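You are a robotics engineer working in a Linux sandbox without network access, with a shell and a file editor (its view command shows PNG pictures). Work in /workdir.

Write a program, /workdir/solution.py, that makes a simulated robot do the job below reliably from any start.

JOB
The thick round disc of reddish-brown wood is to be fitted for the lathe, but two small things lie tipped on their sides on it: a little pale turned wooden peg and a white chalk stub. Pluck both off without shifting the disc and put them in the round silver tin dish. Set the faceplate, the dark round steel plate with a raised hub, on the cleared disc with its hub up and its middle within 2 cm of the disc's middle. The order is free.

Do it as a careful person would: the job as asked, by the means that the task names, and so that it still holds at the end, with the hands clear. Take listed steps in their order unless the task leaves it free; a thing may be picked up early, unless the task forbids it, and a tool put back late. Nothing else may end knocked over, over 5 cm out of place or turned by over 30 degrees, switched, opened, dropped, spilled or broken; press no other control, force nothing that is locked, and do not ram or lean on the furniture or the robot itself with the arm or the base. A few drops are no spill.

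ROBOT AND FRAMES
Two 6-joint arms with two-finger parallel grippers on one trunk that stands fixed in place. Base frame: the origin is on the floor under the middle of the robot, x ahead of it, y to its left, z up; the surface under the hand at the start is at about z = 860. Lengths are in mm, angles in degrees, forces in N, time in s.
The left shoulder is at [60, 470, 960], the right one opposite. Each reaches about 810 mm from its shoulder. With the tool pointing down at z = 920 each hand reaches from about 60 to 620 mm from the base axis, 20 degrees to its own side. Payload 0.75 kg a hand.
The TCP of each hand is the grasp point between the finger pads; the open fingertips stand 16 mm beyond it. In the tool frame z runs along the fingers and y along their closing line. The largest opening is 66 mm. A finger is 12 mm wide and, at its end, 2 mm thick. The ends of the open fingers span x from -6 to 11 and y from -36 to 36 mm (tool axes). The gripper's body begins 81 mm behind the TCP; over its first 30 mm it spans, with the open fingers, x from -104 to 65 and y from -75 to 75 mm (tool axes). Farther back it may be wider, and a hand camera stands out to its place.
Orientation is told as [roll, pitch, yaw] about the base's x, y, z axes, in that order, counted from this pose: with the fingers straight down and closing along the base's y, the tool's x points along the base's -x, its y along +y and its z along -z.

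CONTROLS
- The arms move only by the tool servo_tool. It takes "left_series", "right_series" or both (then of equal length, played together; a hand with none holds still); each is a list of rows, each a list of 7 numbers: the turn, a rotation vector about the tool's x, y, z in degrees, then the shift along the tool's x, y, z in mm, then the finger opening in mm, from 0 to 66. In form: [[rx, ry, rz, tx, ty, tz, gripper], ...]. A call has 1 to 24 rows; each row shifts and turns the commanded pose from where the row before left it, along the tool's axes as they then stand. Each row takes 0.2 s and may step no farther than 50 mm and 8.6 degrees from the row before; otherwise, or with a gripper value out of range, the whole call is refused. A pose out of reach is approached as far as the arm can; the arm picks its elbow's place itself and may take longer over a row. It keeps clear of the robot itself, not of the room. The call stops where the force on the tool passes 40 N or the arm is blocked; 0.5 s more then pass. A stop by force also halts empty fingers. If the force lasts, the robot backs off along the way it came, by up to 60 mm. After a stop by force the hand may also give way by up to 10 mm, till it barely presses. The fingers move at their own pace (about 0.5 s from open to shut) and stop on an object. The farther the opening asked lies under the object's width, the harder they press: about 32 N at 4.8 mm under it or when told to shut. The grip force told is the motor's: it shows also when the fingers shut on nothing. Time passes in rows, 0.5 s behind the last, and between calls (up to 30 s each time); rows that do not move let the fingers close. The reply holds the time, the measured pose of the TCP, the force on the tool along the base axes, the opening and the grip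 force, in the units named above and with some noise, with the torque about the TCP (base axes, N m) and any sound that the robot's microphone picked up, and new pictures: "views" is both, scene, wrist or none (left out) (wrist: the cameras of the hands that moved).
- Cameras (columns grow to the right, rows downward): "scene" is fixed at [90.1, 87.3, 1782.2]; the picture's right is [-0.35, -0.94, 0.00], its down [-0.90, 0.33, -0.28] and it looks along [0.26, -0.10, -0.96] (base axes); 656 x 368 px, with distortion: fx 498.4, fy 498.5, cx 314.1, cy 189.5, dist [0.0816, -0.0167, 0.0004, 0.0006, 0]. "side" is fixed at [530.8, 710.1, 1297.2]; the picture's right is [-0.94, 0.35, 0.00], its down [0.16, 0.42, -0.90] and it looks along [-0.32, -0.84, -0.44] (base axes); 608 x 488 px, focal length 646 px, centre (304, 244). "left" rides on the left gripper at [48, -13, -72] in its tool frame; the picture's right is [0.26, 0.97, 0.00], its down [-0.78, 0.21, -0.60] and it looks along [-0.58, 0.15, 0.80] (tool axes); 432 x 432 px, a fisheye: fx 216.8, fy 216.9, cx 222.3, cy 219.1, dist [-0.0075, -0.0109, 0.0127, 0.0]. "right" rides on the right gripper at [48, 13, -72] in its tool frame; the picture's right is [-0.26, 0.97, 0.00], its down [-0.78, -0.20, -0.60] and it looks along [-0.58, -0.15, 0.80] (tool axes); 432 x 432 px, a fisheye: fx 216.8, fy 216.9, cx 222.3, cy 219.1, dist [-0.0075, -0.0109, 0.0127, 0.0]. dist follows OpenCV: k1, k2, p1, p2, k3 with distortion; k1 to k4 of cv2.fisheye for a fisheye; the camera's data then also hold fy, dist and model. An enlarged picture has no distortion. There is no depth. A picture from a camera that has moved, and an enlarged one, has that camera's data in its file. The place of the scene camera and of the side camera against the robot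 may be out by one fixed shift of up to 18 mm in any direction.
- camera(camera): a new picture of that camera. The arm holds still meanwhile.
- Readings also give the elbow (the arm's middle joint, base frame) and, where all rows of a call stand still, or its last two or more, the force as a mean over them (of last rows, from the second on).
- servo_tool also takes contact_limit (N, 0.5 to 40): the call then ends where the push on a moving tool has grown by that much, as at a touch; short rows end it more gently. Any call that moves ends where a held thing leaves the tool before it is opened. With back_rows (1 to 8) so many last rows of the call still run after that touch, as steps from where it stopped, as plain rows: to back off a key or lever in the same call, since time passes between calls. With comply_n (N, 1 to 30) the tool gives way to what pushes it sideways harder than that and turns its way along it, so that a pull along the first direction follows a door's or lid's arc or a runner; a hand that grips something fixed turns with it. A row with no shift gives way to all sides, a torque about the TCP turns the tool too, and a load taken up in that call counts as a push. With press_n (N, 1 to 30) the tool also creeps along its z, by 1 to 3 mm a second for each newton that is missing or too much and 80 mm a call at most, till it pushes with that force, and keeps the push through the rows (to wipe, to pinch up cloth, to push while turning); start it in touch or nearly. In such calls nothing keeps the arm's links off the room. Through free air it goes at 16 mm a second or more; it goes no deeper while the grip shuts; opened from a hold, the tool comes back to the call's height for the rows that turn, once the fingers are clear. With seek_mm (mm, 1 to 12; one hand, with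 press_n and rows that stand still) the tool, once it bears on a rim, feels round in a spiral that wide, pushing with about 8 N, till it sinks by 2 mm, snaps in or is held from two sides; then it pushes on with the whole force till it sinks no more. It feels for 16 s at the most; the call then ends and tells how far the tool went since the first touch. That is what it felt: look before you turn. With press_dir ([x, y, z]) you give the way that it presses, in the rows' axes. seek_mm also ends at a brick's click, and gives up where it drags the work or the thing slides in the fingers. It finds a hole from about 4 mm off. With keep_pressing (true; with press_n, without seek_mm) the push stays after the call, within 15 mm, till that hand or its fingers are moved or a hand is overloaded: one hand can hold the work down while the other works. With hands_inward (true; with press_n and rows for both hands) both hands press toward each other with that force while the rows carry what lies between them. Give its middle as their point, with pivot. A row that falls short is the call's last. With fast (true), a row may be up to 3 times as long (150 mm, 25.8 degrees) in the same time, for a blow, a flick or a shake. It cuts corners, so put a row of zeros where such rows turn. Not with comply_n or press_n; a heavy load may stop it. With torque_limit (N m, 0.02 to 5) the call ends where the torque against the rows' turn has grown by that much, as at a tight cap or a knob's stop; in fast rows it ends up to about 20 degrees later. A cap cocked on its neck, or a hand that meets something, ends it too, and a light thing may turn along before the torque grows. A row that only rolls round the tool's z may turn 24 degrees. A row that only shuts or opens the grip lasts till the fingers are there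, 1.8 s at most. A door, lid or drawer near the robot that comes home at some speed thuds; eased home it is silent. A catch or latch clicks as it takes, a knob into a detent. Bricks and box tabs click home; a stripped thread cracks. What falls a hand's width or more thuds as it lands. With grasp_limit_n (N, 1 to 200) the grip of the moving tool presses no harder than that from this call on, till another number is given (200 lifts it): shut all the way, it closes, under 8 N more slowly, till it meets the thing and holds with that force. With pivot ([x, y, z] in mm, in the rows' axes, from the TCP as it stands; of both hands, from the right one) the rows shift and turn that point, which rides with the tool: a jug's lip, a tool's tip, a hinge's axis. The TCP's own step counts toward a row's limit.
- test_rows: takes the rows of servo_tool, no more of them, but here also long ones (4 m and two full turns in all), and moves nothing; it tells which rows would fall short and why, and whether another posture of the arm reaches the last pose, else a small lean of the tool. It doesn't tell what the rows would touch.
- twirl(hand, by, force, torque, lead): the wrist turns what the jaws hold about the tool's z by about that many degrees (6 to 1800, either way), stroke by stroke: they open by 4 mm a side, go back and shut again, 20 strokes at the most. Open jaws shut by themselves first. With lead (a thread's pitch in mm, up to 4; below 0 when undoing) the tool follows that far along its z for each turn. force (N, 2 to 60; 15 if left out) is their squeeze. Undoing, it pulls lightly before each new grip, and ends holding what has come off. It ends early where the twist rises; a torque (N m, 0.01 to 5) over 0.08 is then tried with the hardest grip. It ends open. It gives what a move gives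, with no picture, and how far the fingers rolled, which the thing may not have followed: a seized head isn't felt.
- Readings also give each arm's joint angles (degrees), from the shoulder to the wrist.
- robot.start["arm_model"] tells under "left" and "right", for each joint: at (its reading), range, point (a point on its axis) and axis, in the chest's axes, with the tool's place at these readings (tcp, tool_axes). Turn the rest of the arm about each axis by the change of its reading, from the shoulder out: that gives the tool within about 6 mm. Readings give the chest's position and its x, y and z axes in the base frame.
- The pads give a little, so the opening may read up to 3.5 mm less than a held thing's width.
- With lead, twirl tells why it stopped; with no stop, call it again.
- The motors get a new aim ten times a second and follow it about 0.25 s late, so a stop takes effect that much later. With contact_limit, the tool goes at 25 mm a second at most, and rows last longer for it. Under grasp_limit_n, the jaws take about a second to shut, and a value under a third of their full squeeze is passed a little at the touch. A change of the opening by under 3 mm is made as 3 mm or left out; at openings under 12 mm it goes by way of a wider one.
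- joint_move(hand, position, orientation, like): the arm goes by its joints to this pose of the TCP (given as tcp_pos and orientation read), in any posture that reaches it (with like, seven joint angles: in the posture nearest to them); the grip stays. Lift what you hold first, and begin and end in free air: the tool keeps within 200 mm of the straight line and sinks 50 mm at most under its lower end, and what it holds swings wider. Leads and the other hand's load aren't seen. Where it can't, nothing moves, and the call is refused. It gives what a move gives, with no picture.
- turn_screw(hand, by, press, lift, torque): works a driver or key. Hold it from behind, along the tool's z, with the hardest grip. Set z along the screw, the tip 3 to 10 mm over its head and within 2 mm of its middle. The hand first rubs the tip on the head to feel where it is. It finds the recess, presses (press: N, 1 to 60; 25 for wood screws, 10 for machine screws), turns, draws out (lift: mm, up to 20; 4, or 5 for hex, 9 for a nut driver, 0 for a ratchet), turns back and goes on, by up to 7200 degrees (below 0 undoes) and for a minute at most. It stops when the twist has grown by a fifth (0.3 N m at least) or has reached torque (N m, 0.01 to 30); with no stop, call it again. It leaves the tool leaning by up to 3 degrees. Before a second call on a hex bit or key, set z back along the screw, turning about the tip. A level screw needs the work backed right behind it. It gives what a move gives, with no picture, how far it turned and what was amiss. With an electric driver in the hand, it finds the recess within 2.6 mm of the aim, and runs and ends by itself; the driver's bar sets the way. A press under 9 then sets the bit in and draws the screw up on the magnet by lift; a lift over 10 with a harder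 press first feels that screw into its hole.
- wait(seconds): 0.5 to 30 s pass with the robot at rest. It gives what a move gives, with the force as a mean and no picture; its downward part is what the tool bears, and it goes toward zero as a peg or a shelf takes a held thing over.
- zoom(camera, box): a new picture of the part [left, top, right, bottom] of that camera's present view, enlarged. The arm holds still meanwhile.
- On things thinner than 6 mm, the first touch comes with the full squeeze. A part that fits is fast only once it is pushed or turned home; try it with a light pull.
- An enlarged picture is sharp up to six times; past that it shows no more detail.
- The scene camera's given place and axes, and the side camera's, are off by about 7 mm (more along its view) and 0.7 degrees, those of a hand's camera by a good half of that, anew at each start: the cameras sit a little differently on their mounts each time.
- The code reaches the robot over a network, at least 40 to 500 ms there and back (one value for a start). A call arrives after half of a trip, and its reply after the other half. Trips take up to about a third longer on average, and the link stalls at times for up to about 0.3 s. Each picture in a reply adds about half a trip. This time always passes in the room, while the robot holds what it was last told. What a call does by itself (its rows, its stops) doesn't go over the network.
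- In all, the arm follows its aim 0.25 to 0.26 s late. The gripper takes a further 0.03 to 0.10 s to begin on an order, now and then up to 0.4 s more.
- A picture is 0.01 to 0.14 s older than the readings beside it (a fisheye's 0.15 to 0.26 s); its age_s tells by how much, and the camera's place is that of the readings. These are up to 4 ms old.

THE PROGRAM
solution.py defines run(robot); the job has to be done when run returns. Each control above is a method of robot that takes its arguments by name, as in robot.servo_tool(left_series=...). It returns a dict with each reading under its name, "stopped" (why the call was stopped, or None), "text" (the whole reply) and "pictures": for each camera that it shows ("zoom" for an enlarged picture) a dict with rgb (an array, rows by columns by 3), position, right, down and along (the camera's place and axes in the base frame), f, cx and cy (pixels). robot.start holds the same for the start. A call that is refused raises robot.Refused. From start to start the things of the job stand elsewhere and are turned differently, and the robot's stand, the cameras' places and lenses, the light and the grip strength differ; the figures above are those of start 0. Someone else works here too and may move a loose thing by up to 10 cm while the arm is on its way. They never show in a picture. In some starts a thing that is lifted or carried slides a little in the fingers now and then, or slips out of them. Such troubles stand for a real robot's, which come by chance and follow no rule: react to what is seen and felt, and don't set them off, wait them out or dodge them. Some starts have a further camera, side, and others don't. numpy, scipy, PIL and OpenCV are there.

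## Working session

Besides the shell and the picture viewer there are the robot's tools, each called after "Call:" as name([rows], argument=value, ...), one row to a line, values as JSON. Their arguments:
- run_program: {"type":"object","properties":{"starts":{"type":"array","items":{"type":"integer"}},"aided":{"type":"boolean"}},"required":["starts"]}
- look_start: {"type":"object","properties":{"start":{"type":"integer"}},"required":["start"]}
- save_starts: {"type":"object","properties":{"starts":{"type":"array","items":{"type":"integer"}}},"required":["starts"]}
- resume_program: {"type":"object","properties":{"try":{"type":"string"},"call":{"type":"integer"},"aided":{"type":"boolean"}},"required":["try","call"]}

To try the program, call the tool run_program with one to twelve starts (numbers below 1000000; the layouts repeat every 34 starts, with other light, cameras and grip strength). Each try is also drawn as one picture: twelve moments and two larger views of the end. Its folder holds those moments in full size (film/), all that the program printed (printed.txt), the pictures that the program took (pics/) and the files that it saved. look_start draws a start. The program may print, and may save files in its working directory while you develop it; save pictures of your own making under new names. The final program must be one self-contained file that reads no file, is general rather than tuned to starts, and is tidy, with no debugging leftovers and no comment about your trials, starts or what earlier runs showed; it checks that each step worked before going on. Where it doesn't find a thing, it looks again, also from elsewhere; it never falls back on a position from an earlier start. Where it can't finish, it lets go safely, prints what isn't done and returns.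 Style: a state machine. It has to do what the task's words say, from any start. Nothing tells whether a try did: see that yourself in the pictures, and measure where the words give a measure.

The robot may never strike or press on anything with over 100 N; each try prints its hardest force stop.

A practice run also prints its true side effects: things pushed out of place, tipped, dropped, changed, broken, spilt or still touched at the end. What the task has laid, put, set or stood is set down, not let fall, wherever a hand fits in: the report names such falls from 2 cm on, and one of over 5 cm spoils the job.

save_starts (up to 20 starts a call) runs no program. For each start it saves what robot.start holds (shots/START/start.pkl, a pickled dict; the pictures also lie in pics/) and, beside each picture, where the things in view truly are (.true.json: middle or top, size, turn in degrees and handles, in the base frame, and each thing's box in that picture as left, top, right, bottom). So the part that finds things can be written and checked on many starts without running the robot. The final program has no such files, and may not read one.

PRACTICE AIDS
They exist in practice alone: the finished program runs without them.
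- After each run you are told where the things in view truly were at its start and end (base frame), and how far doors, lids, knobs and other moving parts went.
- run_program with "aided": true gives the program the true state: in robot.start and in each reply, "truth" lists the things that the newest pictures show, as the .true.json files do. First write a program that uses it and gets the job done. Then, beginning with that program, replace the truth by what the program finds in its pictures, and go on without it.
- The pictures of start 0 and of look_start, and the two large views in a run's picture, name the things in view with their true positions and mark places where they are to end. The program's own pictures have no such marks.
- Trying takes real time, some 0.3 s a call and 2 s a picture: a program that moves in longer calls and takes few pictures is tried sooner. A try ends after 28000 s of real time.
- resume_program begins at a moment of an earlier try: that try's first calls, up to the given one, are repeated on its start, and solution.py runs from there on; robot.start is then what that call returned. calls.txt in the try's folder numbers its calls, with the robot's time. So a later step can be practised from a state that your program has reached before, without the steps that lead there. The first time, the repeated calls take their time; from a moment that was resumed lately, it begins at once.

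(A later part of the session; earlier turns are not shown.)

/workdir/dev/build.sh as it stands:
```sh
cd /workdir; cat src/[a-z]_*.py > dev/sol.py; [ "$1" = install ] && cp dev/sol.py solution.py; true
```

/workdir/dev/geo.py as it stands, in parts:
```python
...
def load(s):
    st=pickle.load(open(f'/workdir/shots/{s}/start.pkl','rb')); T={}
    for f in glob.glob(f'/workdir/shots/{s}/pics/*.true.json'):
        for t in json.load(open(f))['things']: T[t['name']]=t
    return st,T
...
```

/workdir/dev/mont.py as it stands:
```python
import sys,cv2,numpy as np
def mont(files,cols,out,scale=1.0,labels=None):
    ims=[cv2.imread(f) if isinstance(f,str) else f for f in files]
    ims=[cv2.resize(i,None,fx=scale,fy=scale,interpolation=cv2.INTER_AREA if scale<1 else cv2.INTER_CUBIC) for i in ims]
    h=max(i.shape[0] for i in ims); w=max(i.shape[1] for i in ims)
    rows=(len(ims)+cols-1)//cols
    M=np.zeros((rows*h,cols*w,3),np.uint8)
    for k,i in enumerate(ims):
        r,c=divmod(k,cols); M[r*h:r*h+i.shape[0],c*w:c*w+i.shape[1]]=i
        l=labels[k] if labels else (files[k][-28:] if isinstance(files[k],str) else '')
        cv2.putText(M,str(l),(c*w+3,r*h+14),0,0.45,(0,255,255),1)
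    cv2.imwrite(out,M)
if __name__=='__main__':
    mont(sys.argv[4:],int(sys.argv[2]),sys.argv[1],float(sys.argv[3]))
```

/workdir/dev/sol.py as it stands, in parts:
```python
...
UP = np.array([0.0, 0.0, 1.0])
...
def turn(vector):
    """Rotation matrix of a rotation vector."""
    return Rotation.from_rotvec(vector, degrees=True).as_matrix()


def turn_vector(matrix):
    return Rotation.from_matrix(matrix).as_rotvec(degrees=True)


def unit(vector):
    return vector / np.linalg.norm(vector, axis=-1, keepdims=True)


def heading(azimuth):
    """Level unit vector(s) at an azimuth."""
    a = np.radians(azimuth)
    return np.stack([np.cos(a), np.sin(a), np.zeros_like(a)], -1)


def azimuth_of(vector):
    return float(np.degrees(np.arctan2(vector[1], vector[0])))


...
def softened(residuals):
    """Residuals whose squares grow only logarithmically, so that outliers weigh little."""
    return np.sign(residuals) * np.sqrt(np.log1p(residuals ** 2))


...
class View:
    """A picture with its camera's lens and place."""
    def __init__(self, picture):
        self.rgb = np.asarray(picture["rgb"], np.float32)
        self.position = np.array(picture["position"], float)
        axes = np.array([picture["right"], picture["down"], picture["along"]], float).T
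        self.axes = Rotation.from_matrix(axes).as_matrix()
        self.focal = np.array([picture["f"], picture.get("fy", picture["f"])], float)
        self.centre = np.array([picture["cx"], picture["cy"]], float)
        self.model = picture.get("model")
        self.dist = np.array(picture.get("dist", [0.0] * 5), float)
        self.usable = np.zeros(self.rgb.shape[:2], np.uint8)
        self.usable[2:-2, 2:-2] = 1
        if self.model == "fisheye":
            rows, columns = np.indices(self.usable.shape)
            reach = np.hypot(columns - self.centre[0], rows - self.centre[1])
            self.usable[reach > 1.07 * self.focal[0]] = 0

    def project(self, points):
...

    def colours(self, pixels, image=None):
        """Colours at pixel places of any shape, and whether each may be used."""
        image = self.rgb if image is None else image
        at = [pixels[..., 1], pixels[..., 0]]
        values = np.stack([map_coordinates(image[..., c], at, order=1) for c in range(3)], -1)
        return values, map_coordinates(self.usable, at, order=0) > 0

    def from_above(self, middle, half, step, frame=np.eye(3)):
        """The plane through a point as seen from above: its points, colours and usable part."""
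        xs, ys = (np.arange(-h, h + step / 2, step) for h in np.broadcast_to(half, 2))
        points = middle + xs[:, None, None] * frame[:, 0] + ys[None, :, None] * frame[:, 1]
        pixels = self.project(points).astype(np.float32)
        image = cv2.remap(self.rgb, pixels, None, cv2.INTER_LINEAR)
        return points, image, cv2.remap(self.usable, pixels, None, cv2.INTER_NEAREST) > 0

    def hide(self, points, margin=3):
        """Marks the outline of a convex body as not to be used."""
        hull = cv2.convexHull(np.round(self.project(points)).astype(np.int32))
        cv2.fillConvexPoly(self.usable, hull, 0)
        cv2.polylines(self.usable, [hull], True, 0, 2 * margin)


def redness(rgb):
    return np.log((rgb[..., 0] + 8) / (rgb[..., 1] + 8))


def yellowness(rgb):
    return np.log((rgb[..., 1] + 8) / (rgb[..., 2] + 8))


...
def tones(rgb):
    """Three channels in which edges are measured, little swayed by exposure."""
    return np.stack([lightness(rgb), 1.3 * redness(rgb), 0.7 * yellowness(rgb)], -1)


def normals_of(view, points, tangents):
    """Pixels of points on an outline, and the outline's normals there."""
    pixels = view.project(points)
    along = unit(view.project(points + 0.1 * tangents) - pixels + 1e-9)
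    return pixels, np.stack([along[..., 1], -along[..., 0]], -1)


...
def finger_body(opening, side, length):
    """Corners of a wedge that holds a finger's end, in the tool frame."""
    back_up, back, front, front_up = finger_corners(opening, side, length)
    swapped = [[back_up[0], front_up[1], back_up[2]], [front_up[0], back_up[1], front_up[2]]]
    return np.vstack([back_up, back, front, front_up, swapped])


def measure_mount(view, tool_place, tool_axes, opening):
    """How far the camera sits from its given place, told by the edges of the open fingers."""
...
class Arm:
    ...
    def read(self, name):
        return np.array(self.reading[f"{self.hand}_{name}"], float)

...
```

Call:
run_program(starts=[3], aided=true)

```text
start 3: the program ran to its end; ended at 57 s after 56 calls; force stops 0; side effects: none; picture: runs/009_start3/film.png
truly, at the start (base frame, mm): small turned peg middle [400.0, 99.0, 922.0], turned -90.0 degrees; tin dish middle [378.0, -211.0, 878.0], turned 79.0 degrees; chalk stub middle [335.0, 100.0, 920.0], turned -90.0 degrees; lathe faceplate middle [442.0, 382.0, 874.0], turned 18.0 degrees; cherry bowl blank middle [370.0, 100.0, 885.0], turned -90.0 degrees; maple blank middle [600.0, 20.0, 880.0], turned 2.0 degrees; cherry blank middle [605.0, -55.0, 880.0], turned -3.0 degrees; pencil middle [600.0, -130.0, 864.0], turned -5.0 degrees; speed dial middle [532.0, 494.0, 967.0], turned to 0.0 degrees (shut 0.0, open 270.0)
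truly, at the end (base frame, mm): small turned peg middle [400.0, 99.0, 922.0], turned -90.0 degrees; tin dish middle [378.0, -211.0, 878.0], turned 79.0 degrees; chalk stub middle [335.0, 100.0, 920.0], turned -90.0 degrees; lathe faceplate middle [442.0, 382.0, 874.0], turned 18.0 degrees; cherry bowl blank middle [370.0, 100.0, 885.0], turned -90.0 degrees; pencil middle [600.0, -130.0, 864.0], turned -5.0 degrees; sliding caliper middle [564.0, -280.0, 863.0], turned 90.0 degrees; cherry blank middle [605.0, -55.0, 880.0], turned -3.0 degrees; caliper slider middle [555.0, -341.0, 864.0], slid to -0.0 (shut 0.0, open 120.0); maple blank middle [600.0, 20.0, 880.0], turned 2.0 degrees; half-inch copper pipe middle [615.0, -295.0, 868.0], turned -89.0 degrees; steel awl shaft middle [669.0, -270.0, 862.0], turned 0.0 degrees; speed dial middle [532.0, 494.0, 967.0], turned to 0.0 degrees (shut 0.0, open 270.0)
truly, parts that move: speed dial turns from 0 (shut) to 270 (open) degrees: 0 at the start, 0 to 0 on the way, 0 at the end; caliper slider slides from 0 (shut) to 120 (open) mm: -0 at the start, -0 to -0 on the way, -0 at the end
```

```bash
cd /workdir; python3 -c "
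import pickle,numpy as np
np.set_printoptions(suppress=True,precision=2,linewidth=200,sign=' ',floatmode='fixed')
L=pickle.load(open('runs/009_start3/log.pkl','rb'))
for t,qc,q,p,a in L: print(t,q-qc,np.round(p[0]-a[0],1))
"
```

```text
zero [ 0.19  2.25 -0.02 -0.37  0.13  0.17] [  0.60   0.80 -17.00]
zero [ 0.19  2.25 -0.02 -0.37  0.13  0.17] [  0.50   0.70 -16.90]
zero [ 0.19  2.25 -0.02 -0.37  0.13  0.17] [  0.50   0.60 -16.90]
zero [ 0.19  2.15  0.08 -0.37  0.13  0.17] [  0.50   0.50 -16.80]
slow [-0.11  1.55  0.48 -0.37 -0.07 -0.03] [  0.70  -1.90 -14.40]
slow [-0.21  0.95  0.78 -0.37 -0.37 -0.13] [  1.20  -2.40 -11.10]
slow [-0.21  0.45  0.78 -0.37 -0.47  0.07] [ 0.70 -2.10 -7.10]
slow [-0.01  0.55  0.28 -0.57 -0.27  0.07] [ 0.70 -0.80 -5.90]
slow [-0.21  0.65  0.18 -0.37  0.03  0.07] [ 1.20 -2.20 -6.20]
slow [-0.21  0.35  0.58 -0.27 -0.07 -0.23] [ 0.90 -2.70 -5.60]
slow [-0.21  0.55  0.28 -0.37  0.03  0.17] [ 0.90 -2.00 -5.20]
slow [-0.11  0.25  0.68 -0.57 -0.17 -0.13] [ 1.00 -3.20 -5.30]
slow [-0.01  0.85  0.18 -0.17  0.23  0.07] [-0.20 -0.70 -6.90]
slow [ 0.19  1.45 -0.12 -0.07  0.13  0.07] [ -0.40   1.00 -10.30]
slow [-0.01  2.05 -0.12  0.03  0.33  0.27] [ -0.10   0.30 -14.30]
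slow [ 0.19  2.25  0.28 -0.17 -0.07  0.07] [ -0.90   1.00 -18.10]
slow [ 0.09  2.25  0.18 -0.27 -0.07  0.17] [ -0.00   0.80 -18.10]
slow [-0.11  2.55 -0.22  0.13  0.23 -0.03] [  1.00   1.20 -17.80]
slow [ 0.09  2.55 -0.52 -0.07  0.53  0.07] [  0.70   1.30 -16.20]
slow [ 0.09  2.55 -0.52 -0.17  0.63 -0.03] [  0.60   0.90 -16.20]
slow [-0.01  2.25 -0.12  0.13  0.23  0.17] [  0.60   0.80 -16.10]
slow [ 0.19  2.05 -0.02 -0.17  0.13  0.27] [ -0.00   1.30 -15.40]
slow [ 0.19  2.05 -0.02 -0.07  0.23  0.27] [ -0.40   1.20 -15.00]
slow [ 0.19  2.05  0.08 -0.17  0.13  0.17] [ -0.90   1.30 -15.50]
slow [ 0.19  2.05  0.08 -0.17  0.23 -0.03] [ -0.20   0.80 -15.60]
slow [ 0.09  2.15  0.08 -0.07  0.13 -0.13] [  0.30   0.90 -15.90]
slow [-0.21  1.45  0.68 -0.37 -0.37 -0.43] [  1.80  -2.20 -14.40]
slow [-0.21  0.85  0.88 -0.37 -0.17 -0.23] [  0.00  -3.00 -10.60]
slow [-0.21  0.35  0.68 -0.37 -0.17 -0.13] [ 0.10 -2.90 -5.60]
slow [-0.11  0.35  0.48 -0.47 -0.07  0.07] [ 0.60 -2.60 -5.20]
slow [-0.01  0.35  0.48 -0.37 -0.07 -0.13] [-0.20 -1.90 -5.00]
slow [-0.11  0.15  0.68 -0.57 -0.27 -0.13] [ 0.70 -3.00 -4.80]
slow [-0.21  0.05  0.98 -0.37 -0.17 -0.03] [-0.40 -3.80 -5.20]
slow [-0.21  0.15  0.78 -0.17 -0.27 -0.13] [ 0.40 -2.60 -5.30]
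slow [-0.21  0.25  0.88 -0.27 -0.27  0.17] [-0.00 -2.70 -5.70]
slow [-0.01  0.25  0.78 -0.47 -0.27 -0.03] [-0.20 -2.20 -5.80]
zero [-0.01  0.25  0.68 -0.47 -0.27 -0.03] [-0.50 -1.80 -5.80]
zero [-0.01  0.25  0.68 -0.47 -0.27 -0.03] [-0.40 -1.70 -5.80]
zero [ 0.09  0.35  0.68 -0.47 -0.27 -0.03] [-0.40 -1.60 -5.80]
fast [ 0.09  2.35  0.08  0.13  0.13  0.27] [ -0.20   1.20 -17.50]
zero [-0.01  2.15  0.18  0.03  0.03  0.07] [ -0.10   0.70 -17.00]
fast [ 0.19  2.25 -0.12 -0.07  0.33  0.27] [ -0.30   1.50 -15.80]
zero [ 0.19  2.15  0.08 -0.07  0.23  0.17] [ -0.30   1.00 -15.80]
fast [-0.21 -0.15  1.18 -0.27 -0.27 -0.23] [-0.90 -4.10 -5.10]
zero [-0.21 -0.05  1.08 -0.27 -0.27 -0.23] [-0.90 -3.80 -4.90]
fast [-0.21 -0.05  1.28 -0.47 -0.47 -0.13] [-0.40 -4.10 -5.60]
zero [-0.21  0.05  1.08 -0.37 -0.37 -0.13] [-0.30 -3.70 -5.60]
fast [ 0.19  2.05  0.08  0.13  0.13  0.27] [ -1.20   1.60 -15.10]
zero [ 0.19  1.95  0.18  0.13  0.13  0.27] [ -1.20   1.30 -15.40]
fast [ 0.09  2.35 -0.42 -0.07  0.43  0.17] [  1.20   1.90 -14.70]
zero [ 0.09  2.25 -0.42 -0.07  0.43  0.17] [  1.20   1.60 -14.70]
fast [-0.41  0.05  0.98 -0.47 -0.07 -0.33] [ 0.70 -5.30 -5.10]
zero [-0.31  0.05  0.98 -0.47 -0.07 -0.23] [ 0.20 -4.70 -5.40]
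fast [-0.41 -0.15  1.38 -0.27 -0.47 -0.23] [ 0.20 -4.80 -5.50]
zero [-0.41 -0.15  1.28 -0.27 -0.47 -0.23] [ 0.10 -4.50 -5.50]
```

```bash
cd /workdir
ls runs/004_start0/pics; python3 - <<'EOF'
import sys; sys.path.insert(0,'/workdir/dev')
import geo,numpy as np
for s in range(0,40,3):
    st,T=geo.load(s); print(s,st['left_tcp_pos'],st['right_tcp_pos'],T['small turned peg'].get('size'),T['chalk stub'].get('size'),T.get('tin dish',{}).get('size'))
print(np.array(st['arm_model']['right']['range']))
EOF
```

```text
000_left.json
000_left.png
000_right.json
000_right.png
000_scene.json
000_scene.png
000_side.json
000_side.png
001_zoom.json
001_zoom.png
002_zoom.json
002_zoom.png
003_zoom.json
003_zoom.png
004_zoom.json
004_zoom.png
007_left.json
007_left.png
007_scene.json
007_scene.png
008_left.json
008_left.png
008_scene.json
008_scene.png
009_zoom.json
009_zoom.png
011_right.json
011_right.png
011_scene.json
011_scene.png
013_right.json
013_right.png
013_scene.json
013_scene.png
014_right.json
014_right.png
014_scene.json
014_scene.png
015_right.json
015_right.png
015_scene.json
015_scene.png
016_zoom.json
016_zoom.png
017_right.json
017_right.png
017_scene.json
017_scene.png
018_zoom.json
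018_zoom.png
019_right.json
019_right.png
019_scene.json
019_scene.png
020_zoom.json
020_zoom.png
021_zoom.json
021_zoom.png
0 [265.0, 118.8, 1128.1] [315.0, -162.1, 1082.6] [81.0, 25.0, 25.0] [38.0, 22.0, 20.0] [90.0, 88.0, 36.0]
3 [283.8, 212.3, 1133.8] [290.1, -17.4, 1082.2] [81.0, 25.0, 25.0] [38.0, 22.0, 20.0] [90.0, 88.0, 36.0]
6 [278.2, 84.2, 1116.6] [306.3, -177.2, 1081.9] [81.0, 25.0, 25.0] [38.0, 22.0, 20.0] [90.0, 88.0, 36.0]
9 [311.5, 169.9, 1082.3] [277.7, -84.0, 1081.3] [81.0, 25.0, 25.0] [38.0, 22.0, 20.0] [90.0, 88.0, 36.0]
12 [269.9, 106.8, 1102.4] [268.3, -111.2, 1081.9] [81.0, 25.0, 25.0] [38.0, 22.0, 20.0] [90.0, 88.0, 36.0]
15 [279.3, 78.7, 1080.7] [307.8, -175.5, 1081.9] [81.0, 25.0, 25.0] [38.0, 22.0, 20.0] [90.0, 88.0, 36.0]
18 [271.8, 103.0, 1102.1] [274.4, -93.8, 1082.2] [81.0, 25.0, 25.0] [38.0, 22.0, 20.0] [90.0, 88.0, 36.0]
21 [305.2, 180.5, 1082.7] [275.3, -92.9, 1081.3] [81.0, 25.0, 25.0] [38.0, 22.0, 20.0] [90.0, 88.0, 36.0]
24 [275.8, 90.7, 1081.2] [264.2, -120.2, 1123.3] [81.0, 25.0, 25.0] [38.0, 22.0, 20.0] [90.0, 88.0, 36.0]
27 [313.6, 164.7, 1082.3] [277.4, -84.4, 1081.4] [81.0, 25.0, 25.0] [38.0, 22.0, 20.0] [90.0, 88.0, 36.0]
30 [304.8, 180.5, 1081.7] [287.6, -38.4, 1080.7] [81.0, 25.0, 25.0] [38.0, 22.0, 20.0] [90.0, 88.0, 36.0]
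33 [289.8, 204.2, 1113.8] [281.9, -69.0, 1080.8] [81.0, 25.0, 25.0] [38.0, 22.0, 20.0] [90.0, 88.0, 36.0]
36 [274.9, 92.8, 1081.7] [313.5, -163.6, 1082.3] [81.0, 25.0, 25.0] [38.0, 22.0, 20.0] [90.0, 88.0, 36.0]
39 [312.7, 165.8, 1105.4] [267.9, -111.5, 1127.1] [81.0, 25.0, 25.0] [38.0, 22.0, 20.0] [90.0, 88.0, 36.0]
[[-175.  175.]
 [-104.   70.]
 [   0.    0.]
 [   2.  178.]
 [-175.  175.]
 [-105.  126.]
 [-175.  175.]]
```

```bash
cd /workdir; mv src/c_round.py dev/old_c_round.py; cat > src/c_things.py <<'EOF'
# ---------------------------------------------------------------- the things

class Round:
    """A round thing: rings (radius, height over its foot). The first ring holds its origin."""

    azimuths = [0.0]

    def __init__(self, name, rings, solid, is_own_colour, edge_weights):
        self.name, self.solid, self.is_own_colour = name, solid, is_own_colour
        self.edge_weights = np.array(edge_weights)
        self.radius, self.height = rings[0]
        self.top = max(height for _, height in rings)
        around = heading(np.arange(0, 360, 5.0))
        self.points = np.vstack([r * around + (h - self.height) * UP for r, h in rings])
        self.tangents = np.tile(np.cross(UP, around), (len(rings), 1))
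        self.main = np.arange(len(self.points)) < len(around)

    def outline(self, eye):
        """Points and tangents of the edges seen from an eye in its frame; which are the main ones."""
        sight = self.points + np.arange(2.0, 60.0, 1.5)[:, None, None] * unit(eye - self.points)
        seen = ~self.solid(np.hypot(sight[..., 0], sight[..., 1]), sight[..., 2] + self.height).any(0)
        return self.points[seen], self.tangents[seen], self.main[seen]


class Stub:
    """A small turned thing that lies along its x: convex pieces, each a list of (x, radius)."""

    azimuths = np.arange(0.0, 360.0, 10.0)

    def __init__(self, name, pieces, width, is_own_colour, edge_weights):
        self.name, self.width, self.is_own_colour = name, width, is_own_colour
        self.edge_weights = np.array(edge_weights)
        self.radius = max(abs(x) for piece in pieces for x, _ in piece)
        self.height = max(r for piece in pieces for _, r in piece)
        around = np.roll(heading(np.arange(0, 360, 10.0)), 1, axis=1)
        self.pieces = [np.vstack([r * around + [x, 0, 0] for x, r in piece]) for piece in pieces]

    def outline(self, eye):
        """Points and tangents of its silhouette from an eye in its frame; all are main ones."""
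        across = np.linalg.svd(eye[None])[2][1:]

        def flat(points):
            return ((points @ across.T) / (1 - points @ eye / (eye @ eye))[:, None]).astype(np.float32)

        hulls = [piece[cv2.convexHull(flat(piece), returnPoints=False)[:, 0]] for piece in self.pieces]
        points, tangents = [], []
        for hull in hulls:
            loop = np.vstack([hull, hull[:1]])
            run = np.r_[0, np.cumsum(np.linalg.norm(np.diff(flat(loop), axis=0), axis=1))]
            at = np.arange(0.5, run[-1] - 0.5, 2.0)
            before, here, after = (np.stack([np.interp(at + d, run, c) for c in loop.T], -1)
                                   for d in (-0.5, 0.0, 0.5))
            others = [flat(other) for other in hulls if other is not hull]
            free = [all(cv2.pointPolygonTest(other, tuple(p.tolist()), True) < -0.2 for other in others)
                    for p in flat(here)]
            points.append(here[free])
            tangents.append(unit(after - before)[free])
        points = np.vstack(points)
        return points, np.vstack(tangents), np.ones(len(points), bool)


def is_wood(rgb):
    return (redness(rgb) < 0.75) & (yellowness(rgb) > 0.18)


def is_pale_wood(rgb):
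    return (redness(rgb) < 0.42) & (yellowness(rgb) > 0.15) & (yellowness(rgb) > redness(rgb))


def is_metal(rgb):
    return redness(rgb) < 0.25


def is_white(rgb):
    return (redness(rgb) < 0.22) & (yellowness(rgb) < 0.2) & (rgb.mean(-1) > 70)


DISC = Round("disc", [(75.0, 50.0), (74.0, 0.0)],
             lambda r, h: (r < 77) & (h < 49.9), is_wood, (1.0, 1.0, 1.0))
DISH = Round("dish", [(44.5, 36.0), (33.0, 3.0)],
             lambda r, h: (h > 30) & (h < 35.9) & (r > 41.5), is_metal, (0.3, 1.5, 1.0))
PLATE = Round("faceplate", [(40.0, 7.5), (19.0, 28.0), (12.5, 28.0)],
              lambda r, h: (r < 22) & (h < 27.9), is_metal, (1.0, 1.0, 1.0))
PEG = Stub("peg", [[(40.5, 3.5), (38.5, 7.5), (34, 11), (27, 12.5), (20, 12.1), (5.5, 10.2)],
                   [(5.5, 10.2), (-14, 12.1), (-25, 12.5), (-32.5, 11)],
                   [(-32.5, 6), (-40.5, 6)]], 22.0, is_pale_wood, (0.5, 1.5, 1.0))
CHALK = Stub("chalk", [[(16.5, 10.5), (-16.5, 8.5)]], 20.0, is_white, (0.5, 1.2, 1.2))


class Sighting:
    """Where a thing is: its origin and axes, and how well a picture bore that out."""

    def __init__(self, place, frame=np.eye(3), support=0.0, seen=0.0):
        self.place, self.frame, self.support, self.seen = np.array(place, float), frame, support, seen

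    @property
    def azimuth(self):
        return azimuth_of(self.frame[:, 0])


EOF
cat > src/d_find.py <<'EOF'
# ---------------------------------------------------------------- finding things in a picture

def edge_maps(image, usable, directions):
    """For each direction, how clearly an edge lies across it."""
    channels = cv2.GaussianBlur(tones(image), (0, 0), 0.8)
    dx = cv2.Sobel(channels, cv2.CV_32F, 0, 1) / 8
    dy = cv2.Sobel(channels, cv2.CV_32F, 1, 0) / 8
    xx, xy, yy = (dx * dx).sum(-1), (dx * dy).sum(-1), (dy * dy).sum(-1)
    maps = []
    for c, s, _ in heading(np.arange(directions) * 180 / directions).tolist():
        across = np.sqrt(np.abs(c * c * xx + 2 * c * s * xy + s * s * yy))
        along = np.sqrt(np.abs(s * s * xx - 2 * c * s * xy + c * c * yy))
        edge = cv2.GaussianBlur(np.clip((across - 1.5 * along) / 0.07, 0, 1), (0, 0), 0.7)
        maps.append(np.where(usable, edge, np.float32(0.3)))
    return maps


def candidates(view, thing, middle, half, scales, count):
    """The likeliest poses of a thing in a level window, from its outline and its colour."""
    step, directions = 2.0, 24
    border = int(1.2 * thing.radius / step) + 8
    points, image, usable = view.from_above(middle, np.add(half, border * step), step)
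    usable = cv2.erode(usable.astype(np.uint8), np.ones((5, 5), np.uint8)) > 0
    edges = edge_maps(image, usable, directions)
    own = np.where(usable, thing.is_own_colour(image), 0.6).astype(np.float32)
    rows, columns = (n - 2 * border for n in own.shape)
    inner = np.s_[border:border + rows, border:border + columns]
    trials = [(turn(azimuth * UP), scale) for azimuth in thing.azimuths for scale in scales]
    scores = np.zeros((len(trials), rows, columns), np.float32)
    for score, (frame, scale) in zip(scores, trials):
        outline, tangents, main = thing.outline((view.position - middle) @ frame)
        here, ahead = (view.cast(middle + p[main] @ frame.T, middle[2]) - middle
                       for p in (outline, outline + 0.1 * tangents))
        normals = np.arctan2((ahead - here)[:, 0], (here - ahead)[:, 1]) * directions / np.pi
        cells = np.clip(np.round(here[:, :2] * scale / step), -border, border).astype(np.int32) + border
        for normal, (i, j) in zip(np.round(normals).astype(int) % directions, cells):
            score += edges[normal][i:i + rows, j:j + columns]
        body = np.zeros((2 * border + 1,) * 2, np.float32)
        cv2.fillConvexPoly(body, cv2.convexHull(cells[:, ::-1].copy()), 1.0)
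        body = cv2.erode(body, np.ones((3, 3), np.uint8))
        score *= cv2.filter2D(own, -1, body / body.sum())[inner] / len(cells)
    found = []
    for _ in range(count):
        k, i, j = np.unravel_index(scores.argmax(), scores.shape)
        if scores[k, i, j] < 0.15:
            break
        frame, scale = trials[k]
        found.append(Sighting(view.position + (points[inner][i, j] - view.position) / scale, frame))
        scores[:, max(i - 8, 0):i + 9, max(j - 8, 0):j + 9] = 0
    return found


def fit(view, thing, rough, height, height_spread, tilt_spread):
    """Draws a thing's outline onto the picture's edges, from a rough pose on."""
    state = np.r_[rough.place, 0.0, 0.0, 0.0]
    spread = np.array([100, 100, height_spread, tilt_spread, tilt_spread, 30])
    expected = np.r_[rough.place[:2], height, 0.0, 0.0, 0.0]

    def frame_at(x):
        return turn(x[5] * UP) @ turn([x[3], x[4], 0.0]) @ rough.frame

    for width, all_edges in ((5.0, False), (3.0, False), (3.0, True), (2.0, True), (1.5, True)):
        frame = frame_at(state)
        outline, tangents, main = thing.outline((view.position - state[:3]) @ frame)
        pixels, normals = normals_of(view, state[:3] + outline @ frame.T, tangents @ frame.T)
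        pixels_per_mm = view.focal[0] / np.linalg.norm(state[:3] - view.position)
        reach = max(width * pixels_per_mm, 2.0) + 1.0
        steps = np.arange(-reach, reach + 0.1, 0.25)
        rgb, usable = view.colours(pixels[:, None] + steps[:, None] * normals[:, None])
        profile = tones(rgb)
        change = profile[:, 8:] - profile[:, :-8]
        strength = np.linalg.norm(change * thing.edge_weights, axis=-1)
        best = (strength * (1 - 0.3 * (steps[4:-4] / reach) ** 2)).argmax(1)
        edges = pixels + steps[best + 4, None] * normals
        in_view = usable.all(1)
        sharp = (np.linalg.norm(change, axis=-1).max(1) > 0.08) & (best > 0) & (best < len(steps) - 9)
        used = in_view & sharp & (main | all_edges)
        if used.sum() < 15:
            return None

        def misses(x):
            return ((view.project(x[:3] + outline @ frame_at(x).T) - edges) * normals).sum(1)

        def cost(x):
            return np.r_[0.7 * softened(misses(x)[used] / (0.3 * reach)), (x - expected) / spread]

        state = least_squares(cost, state, max_nfev=25).x
    agrees = used & (np.abs(misses(state)) < max(0.8, thing.slack * pixels_per_mm))
    return Sighting(state[:3], frame_at(state), agrees.sum() / in_view.sum(), agrees[main].mean())


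EOF
python3 - <<'EOF'
import re
p='/workdir/src/b_view.py'; s=open(p).read()
s=s.replace('''        self.position = np.array(picture["position"], float)
''','''        self.smooth = cv2.GaussianBlur(self.rgb, (0, 0), 0.6)
        self.position = np.array(picture["position"], float)
''')
s=s.replace('''    def colours(self, pixels, image=None):
        """Colours at pixel places of any shape, and whether each may be used."""
        image = self.rgb if image is None else image
        at = [pixels[..., 1], pixels[..., 0]]
        values = np.stack([map_coordinates(image[..., c], at, order=1) for c in range(3)], -1)
''','''    def cast(self, points, z):
        """Where the lines of sight through some points meet a level plane."""
        sight = points - self.position
        return self.position + sight * (z - self.position[2]) / sight[..., 2:]

    def colours(self, pixels):
        """Colours at pixel places of any shape, and whether each may be used."""
        at = [pixels[..., 1], pixels[..., 0]]
        values = np.stack([map_coordinates(self.smooth[..., c], at, order=1) for c in range(3)], -1)
''')
s=s.replace('''def from_above(self, middle, half, step, frame=np.eye(3)):
        """The plane through''','''def from_above(self, middle, half, step):
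        """The level plane through''')
s=s.replace("points = middle + xs[:, None, None] * frame[:, 0] + ys[None, :, None] * frame[:, 1]","points = middle + np.stack(np.meshgrid(xs, ys, [0.0], indexing=\"ij\"), -1)[:, :, 0]")
s=s.replace('''    def hide(self''','''    def swing(self, rotation, pivot):
        """Turns the camera about a point."""
        self.position = pivot + rotation @ (self.position - pivot)
        self.axes = rotation @ self.axes

    def hide(self''')
open(p,'w').write(s)
p='/workdir/src/c_things.py'; s=open(p).read()
s=s.replace("    azimuths = [0.0]\n","    azimuths = [0.0]\n    slack = 0.6\n").replace("    azimuths = np.arange(0.0, 360.0, 10.0)\n","    azimuths = np.arange(0.0, 360.0, 10.0)\n    slack = 1.3\n")
open(p,'w').write(s)
EOF
cat > dev/t_hand.py <<'EOF'
from sol import *
import geo,time,pickle,glob
from mont import mont
np.set_printoptions(suppress=True,precision=1,linewidth=200)
N={'disc':'cherry bowl blank','dish':'tin dish','faceplate':'lathe faceplate','peg':'small turned peg','chalk':'chalk stub'}
def hview(p,shift=None):
    v=View(p['pic']); P,R=p['pose']; sd=-1 if p['h']=='left' else 1
    v.position=P+R@(np.array([48,13*sd,-72.])+(0 if shift is None else shift))
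    if shift is not None:
        for s in (-1,1): v.hide(P+finger_body(p['width'],s,60)@R.T)
    return v
def draw(v,pairs,k=1):
    im=np.ascontiguousarray(v.rgb[...,::-1].astype(np.uint8)); im=cv2.resize(im,None,fx=k,fy=k,interpolation=cv2.INTER_CUBIC)
    for th,f in pairs:
      if f:
        o=th.outline((v.position-f.place)@f.frame)[0]
        for p in (v.project(f.place+o@f.frame.T)+.5)*k-.5: im[int(np.clip(round(p[1]),0,im.shape[0]-1)),int(np.clip(round(p[0]),0,im.shape[1]-1))]=(0,255,0)
    return im
def crop(im,v,P,k,h=60):
    c=np.clip((v.project(P)*k).astype(int),h*k,np.array(im.shape[1::-1])-h*k); return im[c[1]-h*k:c[1]+h*k,c[0]-h*k:c[0]+h*k]
def best(L): return max([x for x in L if x],key=lambda x:x.support,default=None)
if __name__=='__main__':
  ims=[]
  for s in (3,6,25,32):
    L=pickle.load(open(glob.glob(f'../runs/007_start{s}/**/log.pkl',recursive=True)[0],'rb')); T=geo.load(s)[1]
    M={}
    for h in ('left','right'):
        m=[measure_mount(hview(p),*p['pose'],p['width'])[0] for p in L['pics'] if p['h']==h and p['tag']!='scene' and p['width']>60]
        M[h]=np.median(m,0)
    for p in L['pics'][1:]:
        v=hview(p,M[p['h']]); th=DISH if 'dish' in p['tag'] else PLATE if 'plate' in p['tag'] else DISC
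        t=np.array([*T[N[th.name]]['centre'][:2],860+th.height]); t0=time.time()
        f=best(fit(v,th,q,t[2],12,4) for q in candidates(v,th,t,60,np.arange(.85,1.16,.03),2))
        if not f: print(s,p['tag'],'none'); continue
        up=f.frame[:,2]; lv=turn(np.degrees(np.cross(up,UP))); P=p['pose'][0]; v.swing(lv,P); c=P+lv@(f.place-P)
        o=f"{s} {p['tag'][-10:]:10s} {f.support:.2f} {f.seen:.2f} tilt {turn_vector(lv)[:2]} d {c-t}"
        if th is DISC:
            for sm in (PEG,CHALK):
                m=c+sm.height*UP
                g=best(fit(v,sm,q,m[2],0.5,0.5) for q in candidates(v,sm,m,70,[1.0],2))
                o+=f' | {sm.name} '+(f"{g.support:.2f} {(g.place-c-T[N[sm.name]]['centre']+t)[:2]} {g.azimuth:.0f}" if g else 'none')
                if g and s in (3,32): ims.append(crop(draw(v,[(sm,g)],2),v,g.place,2))
        print(o,round(time.time()-t0,1))
  mont(ims,5,'m.png',1.2,labels=['']*99)
EOF
sh dev/build.sh; cd dev; python3 t_hand.py
```

```text
3 ned peg 55 0.57 0.39 tilt [2.5 1.1] d [  6.9 -24.9  -1.7] | peg 0.44 [-11.5  10. ] -92 | chalk 0.56 [-0.4  5.5] -78 0.4
3 lk stub 55 0.53 0.33 tilt [-4.6 -2.8] d [  1.9 -51.9  16.9] | peg 0.57 [-13.1  46.2] 102 | chalk 0.45 [-17.5  58.4] 45 0.4
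3 dish 1010  0.90 1.00 tilt [4.5 2.2] d [ 1.9 -5.4 -0.1] 0.1
3 dish 945   0.74 0.82 tilt [4.3 2. ] d [ 2.6 -4.7 -1.9] 0.1
3 dish g22   0.83 0.75 tilt [4.1 2.2] d [ 2.2 -4.9 -1.6] 0.1
3 scene none
3 plate 120  0.81 0.88 tilt [ 2.8 -3.4] d [-1.   3.5 -1.7] 0.1
3 plate 60   0.81 0.82 tilt [ 2.7 -3.4] d [-1.   6.5 -1.8] 0.1
3 disc 110   1.00 0.86 tilt [ 1.9 -4.3] d [ 1.4  8.5 -1.5] | peg 0.98 [-0.2  2.8] 91 | chalk 0.65 [-0.2  1.6] 94 0.4
3 disc 60    1.00 0.85 tilt [ 1.6 -4.4] d [ 3.3  8.6 -1.1] | peg 0.88 [-0.3  3.1] 93 | chalk 0.75 [ 70.2 -15.9] -87 0.5
6 ned peg 55 0.98 0.83 tilt [-2.3 -4.2] d [2.2 0.4 3.2] | peg 0.92 [0.3 0.2] 84 | chalk 0.79 [0.1 3.8] 96 0.4
6 lk stub 55 0.94 0.88 tilt [-1.7 -3.8] d [ 0.8 -5.1  2.2] | peg 0.99 [-0.1 -0.1] 84 | chalk 0.78 [0.4 2.7] 85 0.4
6 dish 1010  0.90 0.97 tilt [-3.2 -0.8] d [-5.  -1.4  2.2] 0.1
6 dish 945   0.77 0.83 tilt [-3.1 -0.9] d [-2.8 -0.6  0.6] 0.1
6 dish g22   0.76 0.69 tilt [-3.3 -1. ] d [-3.1 -1.4  1.2] 0.1
6 scene none
6 plate 120  0.80 0.93 tilt [ 2.7 -2.2] d [-6.  -0.7  3.3] 0.1
6 plate 60   0.86 0.92 tilt [ 2.5 -2.3] d [-5.1  0.6  1.8] 0.1
6 disc 110   0.96 0.96 tilt [ 2.8 -1.5] d [-3.7  0.2  6.1] | peg 0.97 [-0.5  2.1] 89 | chalk 0.80 [-29.4  64.5] -136 0.4
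6 disc 60    0.96 0.93 tilt [ 3.  -1.5] d [-3.1  0.6  5.7] | peg 0.96 [-0.5  2.3] 90 | chalk 0.79 [-0.6  4.5] 94 0.4
25 ned peg 55 0.91 0.74 tilt [-0.2 -3.8] d [ 2.  -1.  -0.3] | peg 0.82 [0.5 3.7] -94 | chalk 0.75 [0.6 2.3] 98 0.4
25 lk stub 55 0.79 0.76 tilt [-0.3 -2.7] d [ 0.8 -6.3 -1.6] | peg 0.90 [0.4 2.3] -95 | chalk 0.82 [0.6 1.3] 86 0.4
25 dish 1010  0.94 0.99 tilt [-1.1 -1.2] d [-2.4 -3.2  2.5] 0.1
25 dish 945   0.71 0.72 tilt [-1.4 -0.8] d [-1.5 -3.3  0.1] 0.1
25 dish g22   0.82 0.67 tilt [-1.3 -0.9] d [-1.9 -3.6  0.8] 0.1
25 scene none
25 plate 120  0.82 0.79 tilt [ 1.  -0.2] d [ 0.3 -1.1  0.5] 0.1
25 plate 60   0.86 0.85 tilt [ 1.  -0.3] d [-1.6 -0.6  2. ] 0.1
25 disc 110   0.96 0.96 tilt [ 1.3 -0.4] d [-0.  -0.9  1. ] | peg 0.98 [-0.4  2.8] 91 | chalk 0.77 [ 68.3 -15.4] -89 0.4
25 disc 60    0.97 0.94 tilt [ 1.3 -0.2] d [-0.7 -0.7  0.8] | peg 0.91 [-0.3  2.8] 92 | chalk 0.75 [68.6 24.1] 90 0.4
32 ned peg 55 0.53 0.36 tilt [ 4.6 -3.7] d [ 19.9 -27.6   2.8] | peg 0.53 [-17.4  17.9] -92 | chalk 0.53 [-4.9  0.1] -75 0.4
32 lk stub 55 0.49 0.33 tilt [-6.3  3.9] d [-12.3 -48.    5.9] | peg 0.49 [-0.2 43.2] -79 | chalk 0.79 [11.3 16.7] 91 0.5
32 dish 1010  0.90 0.99 tilt [4.9 0.7] d [ 0.2 -9.6  0.1] 0.1
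32 dish 945   0.65 0.74 tilt [4.6 0.7] d [ 1.4 -8.2 -2.4] 0.1
32 dish g22   0.74 0.75 tilt [4.9 0.5] d [ 1.4 -8.4 -3. ] 0.1
32 scene none
32 plate 120  0.83 0.76 tilt [-2.5 -1.2] d [10.  10.8  0.9] 0.1
32 plate 60   0.83 0.47 tilt [-2.3 -1.3] d [7.4 9.4 3.1] 0.1
32 disc 110   0.82 0.74 tilt [-2.2 -1.7] d [ 3.5 12.4 -2.3] | peg 0.97 [-0.1  1.8] 91 | chalk 0.81 [67.8 22. ] 91 0.4
32 disc 60    0.95 0.86 tilt [-2.9 -2.1] d [ 4.8  8.7 -3.8] | peg 0.98 [-0.4  2.7] 91 | chalk 0.77 [-0.7  4.5] 95 0.4
```

View /workdir/dev/m.png

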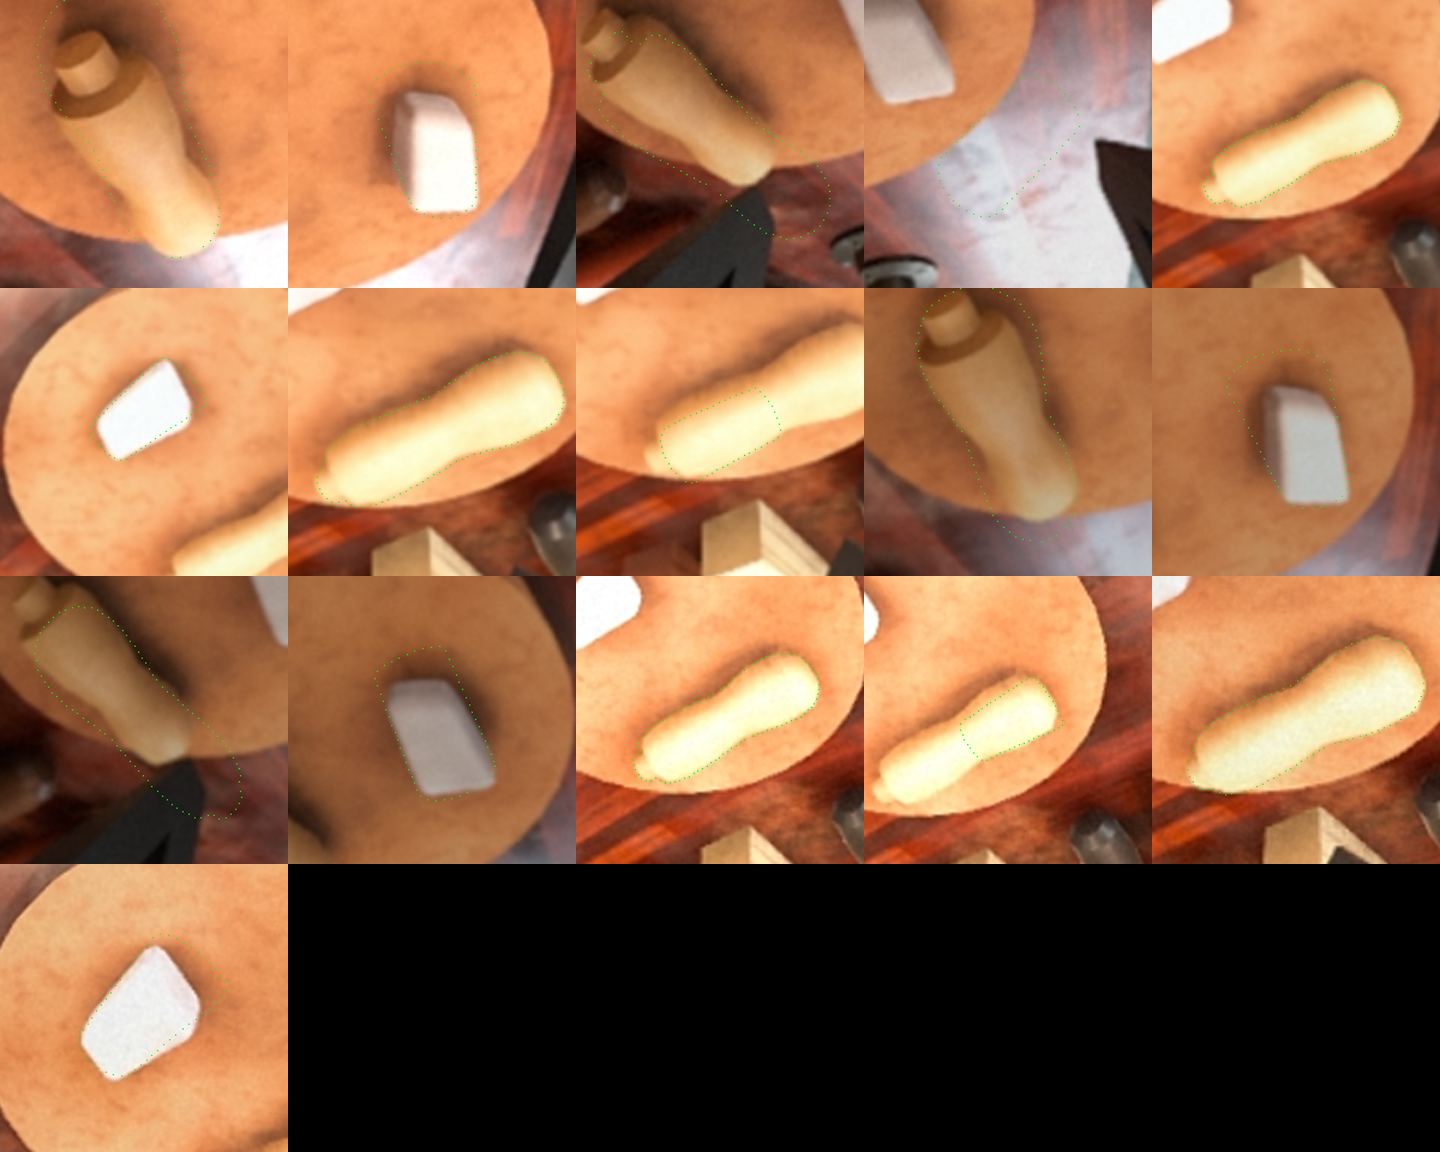

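```bash
cd /workdir/dev; cat > t_dbg.py <<'EOF'
from t_hand import *
ims=[]
for s in (3,32):
    L=pickle.load(open(glob.glob(f'../runs/007_start{s}/**/log.pkl',recursive=True)[0],'rb')); T=geo.load(s)[1]
    M=np.median([measure_mount(hview(p),*p['pose'],p['width'])[0] for p in L['pics'] if p['h']=='right' and p['tag']!='scene' and p['width']>60],0)
    for p in L['pics'][:3]:
        v=hview(p,M); th=DISC; t=np.array([*T[N[th.name]]['centre'][:2],910])
        C=candidates(v,th,t,60,np.arange(.85,1.16,.03),2)
        F=[fit(v,th,q,t[2],12,4) for q in C+[Sighting(t)]]
        print(s,p['tag'],[q.place-t for q in C],[(f.place-t,round(f.support,2)) for f in F if f])
        ims.append(draw(v,[(th,C[0])] if C else [])[:260])
mont(ims,3,'m.png',1,labels=['']*99)
EOF
python3 t_dbg.py
```

```text
3 small turned peg 110 [array([  7.7,  -9.3, -20.7]), array([ 11.9, -46.2,  12.6])] [(array([  0.8, -33.2,   2.2]), np.float64(0.49)), (array([ 18.7, -40.4,   9. ]), np.float64(0.45)), (array([ 1.8, -1.1,  0.9]), np.float64(0.18))]
3 small turned peg 55 [array([  5.5, -16.1, -13.1]), array([  6.3, -48.5,   7.9])] [(array([  8.3, -27.9,  -1.6]), np.float64(0.57)), (array([  4. , -41.1,   5.3]), np.float64(0.52)), (array([ 2.6, -2.6, -1. ]), np.float64(0.24))]
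3 chalk stub 55 [array([  7.4,  -6.3, -10.7]), array([ -2.5, -37. ,   8.9])] [(array([  0.2, -17.9,   3.4]), np.float64(0.46)), (array([ -0.7, -47.6,  12.4]), np.float64(0.53)), (array([ 2.2, -7.6, -4.5]), np.float64(0.83))]
32 small turned peg 110 [array([  3.1, -22.4, -17.1]), array([ 15.6, -55.6,  22.5])] [(array([  2.3, -35.8,  -2.1]), np.float64(0.42)), (array([ 18.5, -46. ,  18.3]), np.float64(0.3))]
32 small turned peg 55 [array([  2.9, -14.4, -16. ]), array([ 10.1, -45. ,   6.7])] [(array([  2.3, -36.6,  -2.4]), np.float64(0.51)), (array([ 15.4, -33.2,   4.9]), np.float64(0.53)), (array([-1.1,  0.2, -2.8]), np.float64(0.23))]
32 chalk stub 55 [array([  9.8, -13.8, -12.5]), array([ -4.5, -41.7,  10.5])] [(array([ -2.5, -25.5,   2.5]), np.float64(0.39)), (array([ -7.7, -40.6,   3.8]), np.float64(0.49)), (array([  2.5, -10.8,   9.6]), np.float64(0.55))]
```

View /workdir/dev/m.png

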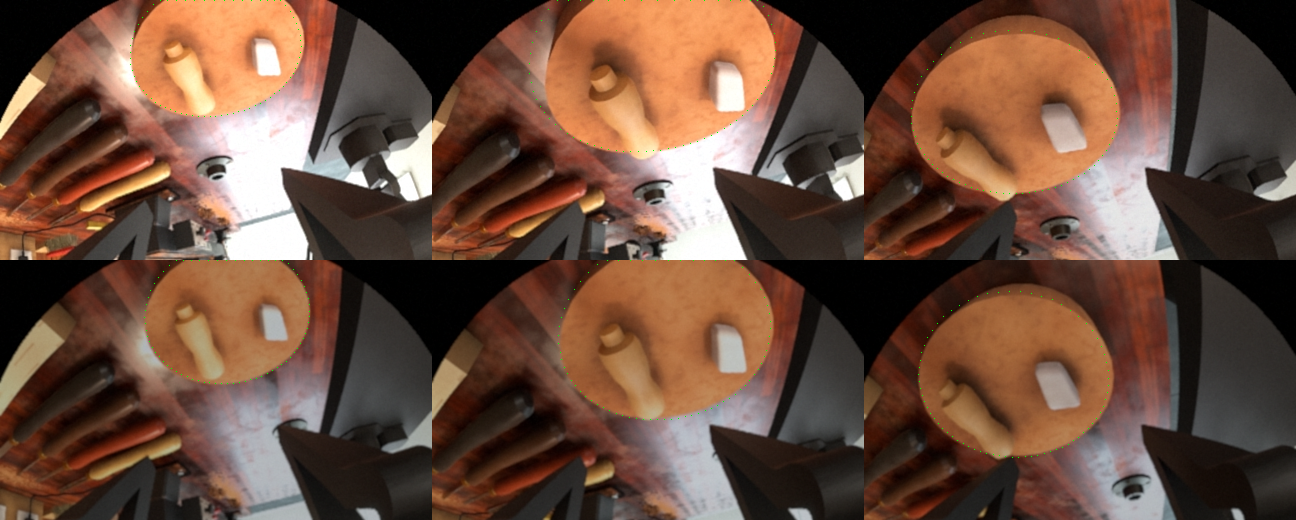

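```bash
cd /workdir/dev; cat > t_dbg.py <<'EOF'
from t_hand import *
import sol
ims=[]
LS=sol.least_squares
def ls(f,x,**k):
    r=LS(f,x,**k); print('   ',r.x-np.r_[t,0,0,0],r.nfev,round(r.cost,1),len(r.fun)); return r
for s in (32,):
    L=pickle.load(open(glob.glob(f'../runs/007_start{s}/**/log.pkl',recursive=True)[0],'rb')); T=geo.load(s)[1]
    M=np.median([measure_mount(hview(p),*p['pose'],p['width'])[0] for p in L['pics'] if p['h']=='right' and p['tag']!='scene' and p['width']>60],0)
    sol.least_squares=ls
    for p in L['pics'][1:3]:
        v=hview(p,M); th=DISC; t=np.array([*T[N[th.name]]['centre'][:2],910])
        C=candidates(v,th,t,60,np.arange(.85,1.16,.03),2)
        F=[fit(v,th,q,t[2],12,4) for q in C[:1]]
        ims.append(draw(v,[(th,F[0])],2)[:450,100:800])
mont(ims,3,'m.png',1,labels=['']*99)
EOF
python3 t_dbg.py
```

```text
    [  1.  -22.2  -2.   -3.6  -2.4 -22.8] 21 1.6 63
    [ -0.1 -31.    1.8  -1.7  -1.9  -4.3] 21 4.2 39
    [ -1.8 -36.7   2.8  -1.3  -2.8  -0.2] 17 4.5 40
    [ -2.4 -40.1   2.4   0.7  -4.4   3.3] 14 4.6 39
    [  2.3 -36.6  -2.4   2.   -1.7   6.6] 11 3.3 36
    [  3.  -16.   -2.9  -3.7  -2.3 -17.9] 22 4.2 71
    [ -2.  -21.6   2.1  -2.3  -3.    3.1] 24 3.9 52
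    [ -0.3 -23.9   1.3  -1.7  -1.1  -5.9] 18 2.6 30
    [ -1.6 -26.    2.1  -1.9  -1.7   5.5] 17 3.8 39
    [ -2.5 -25.5   2.5  -3.2  -2.3  -2.6] 18 3.7 35
```

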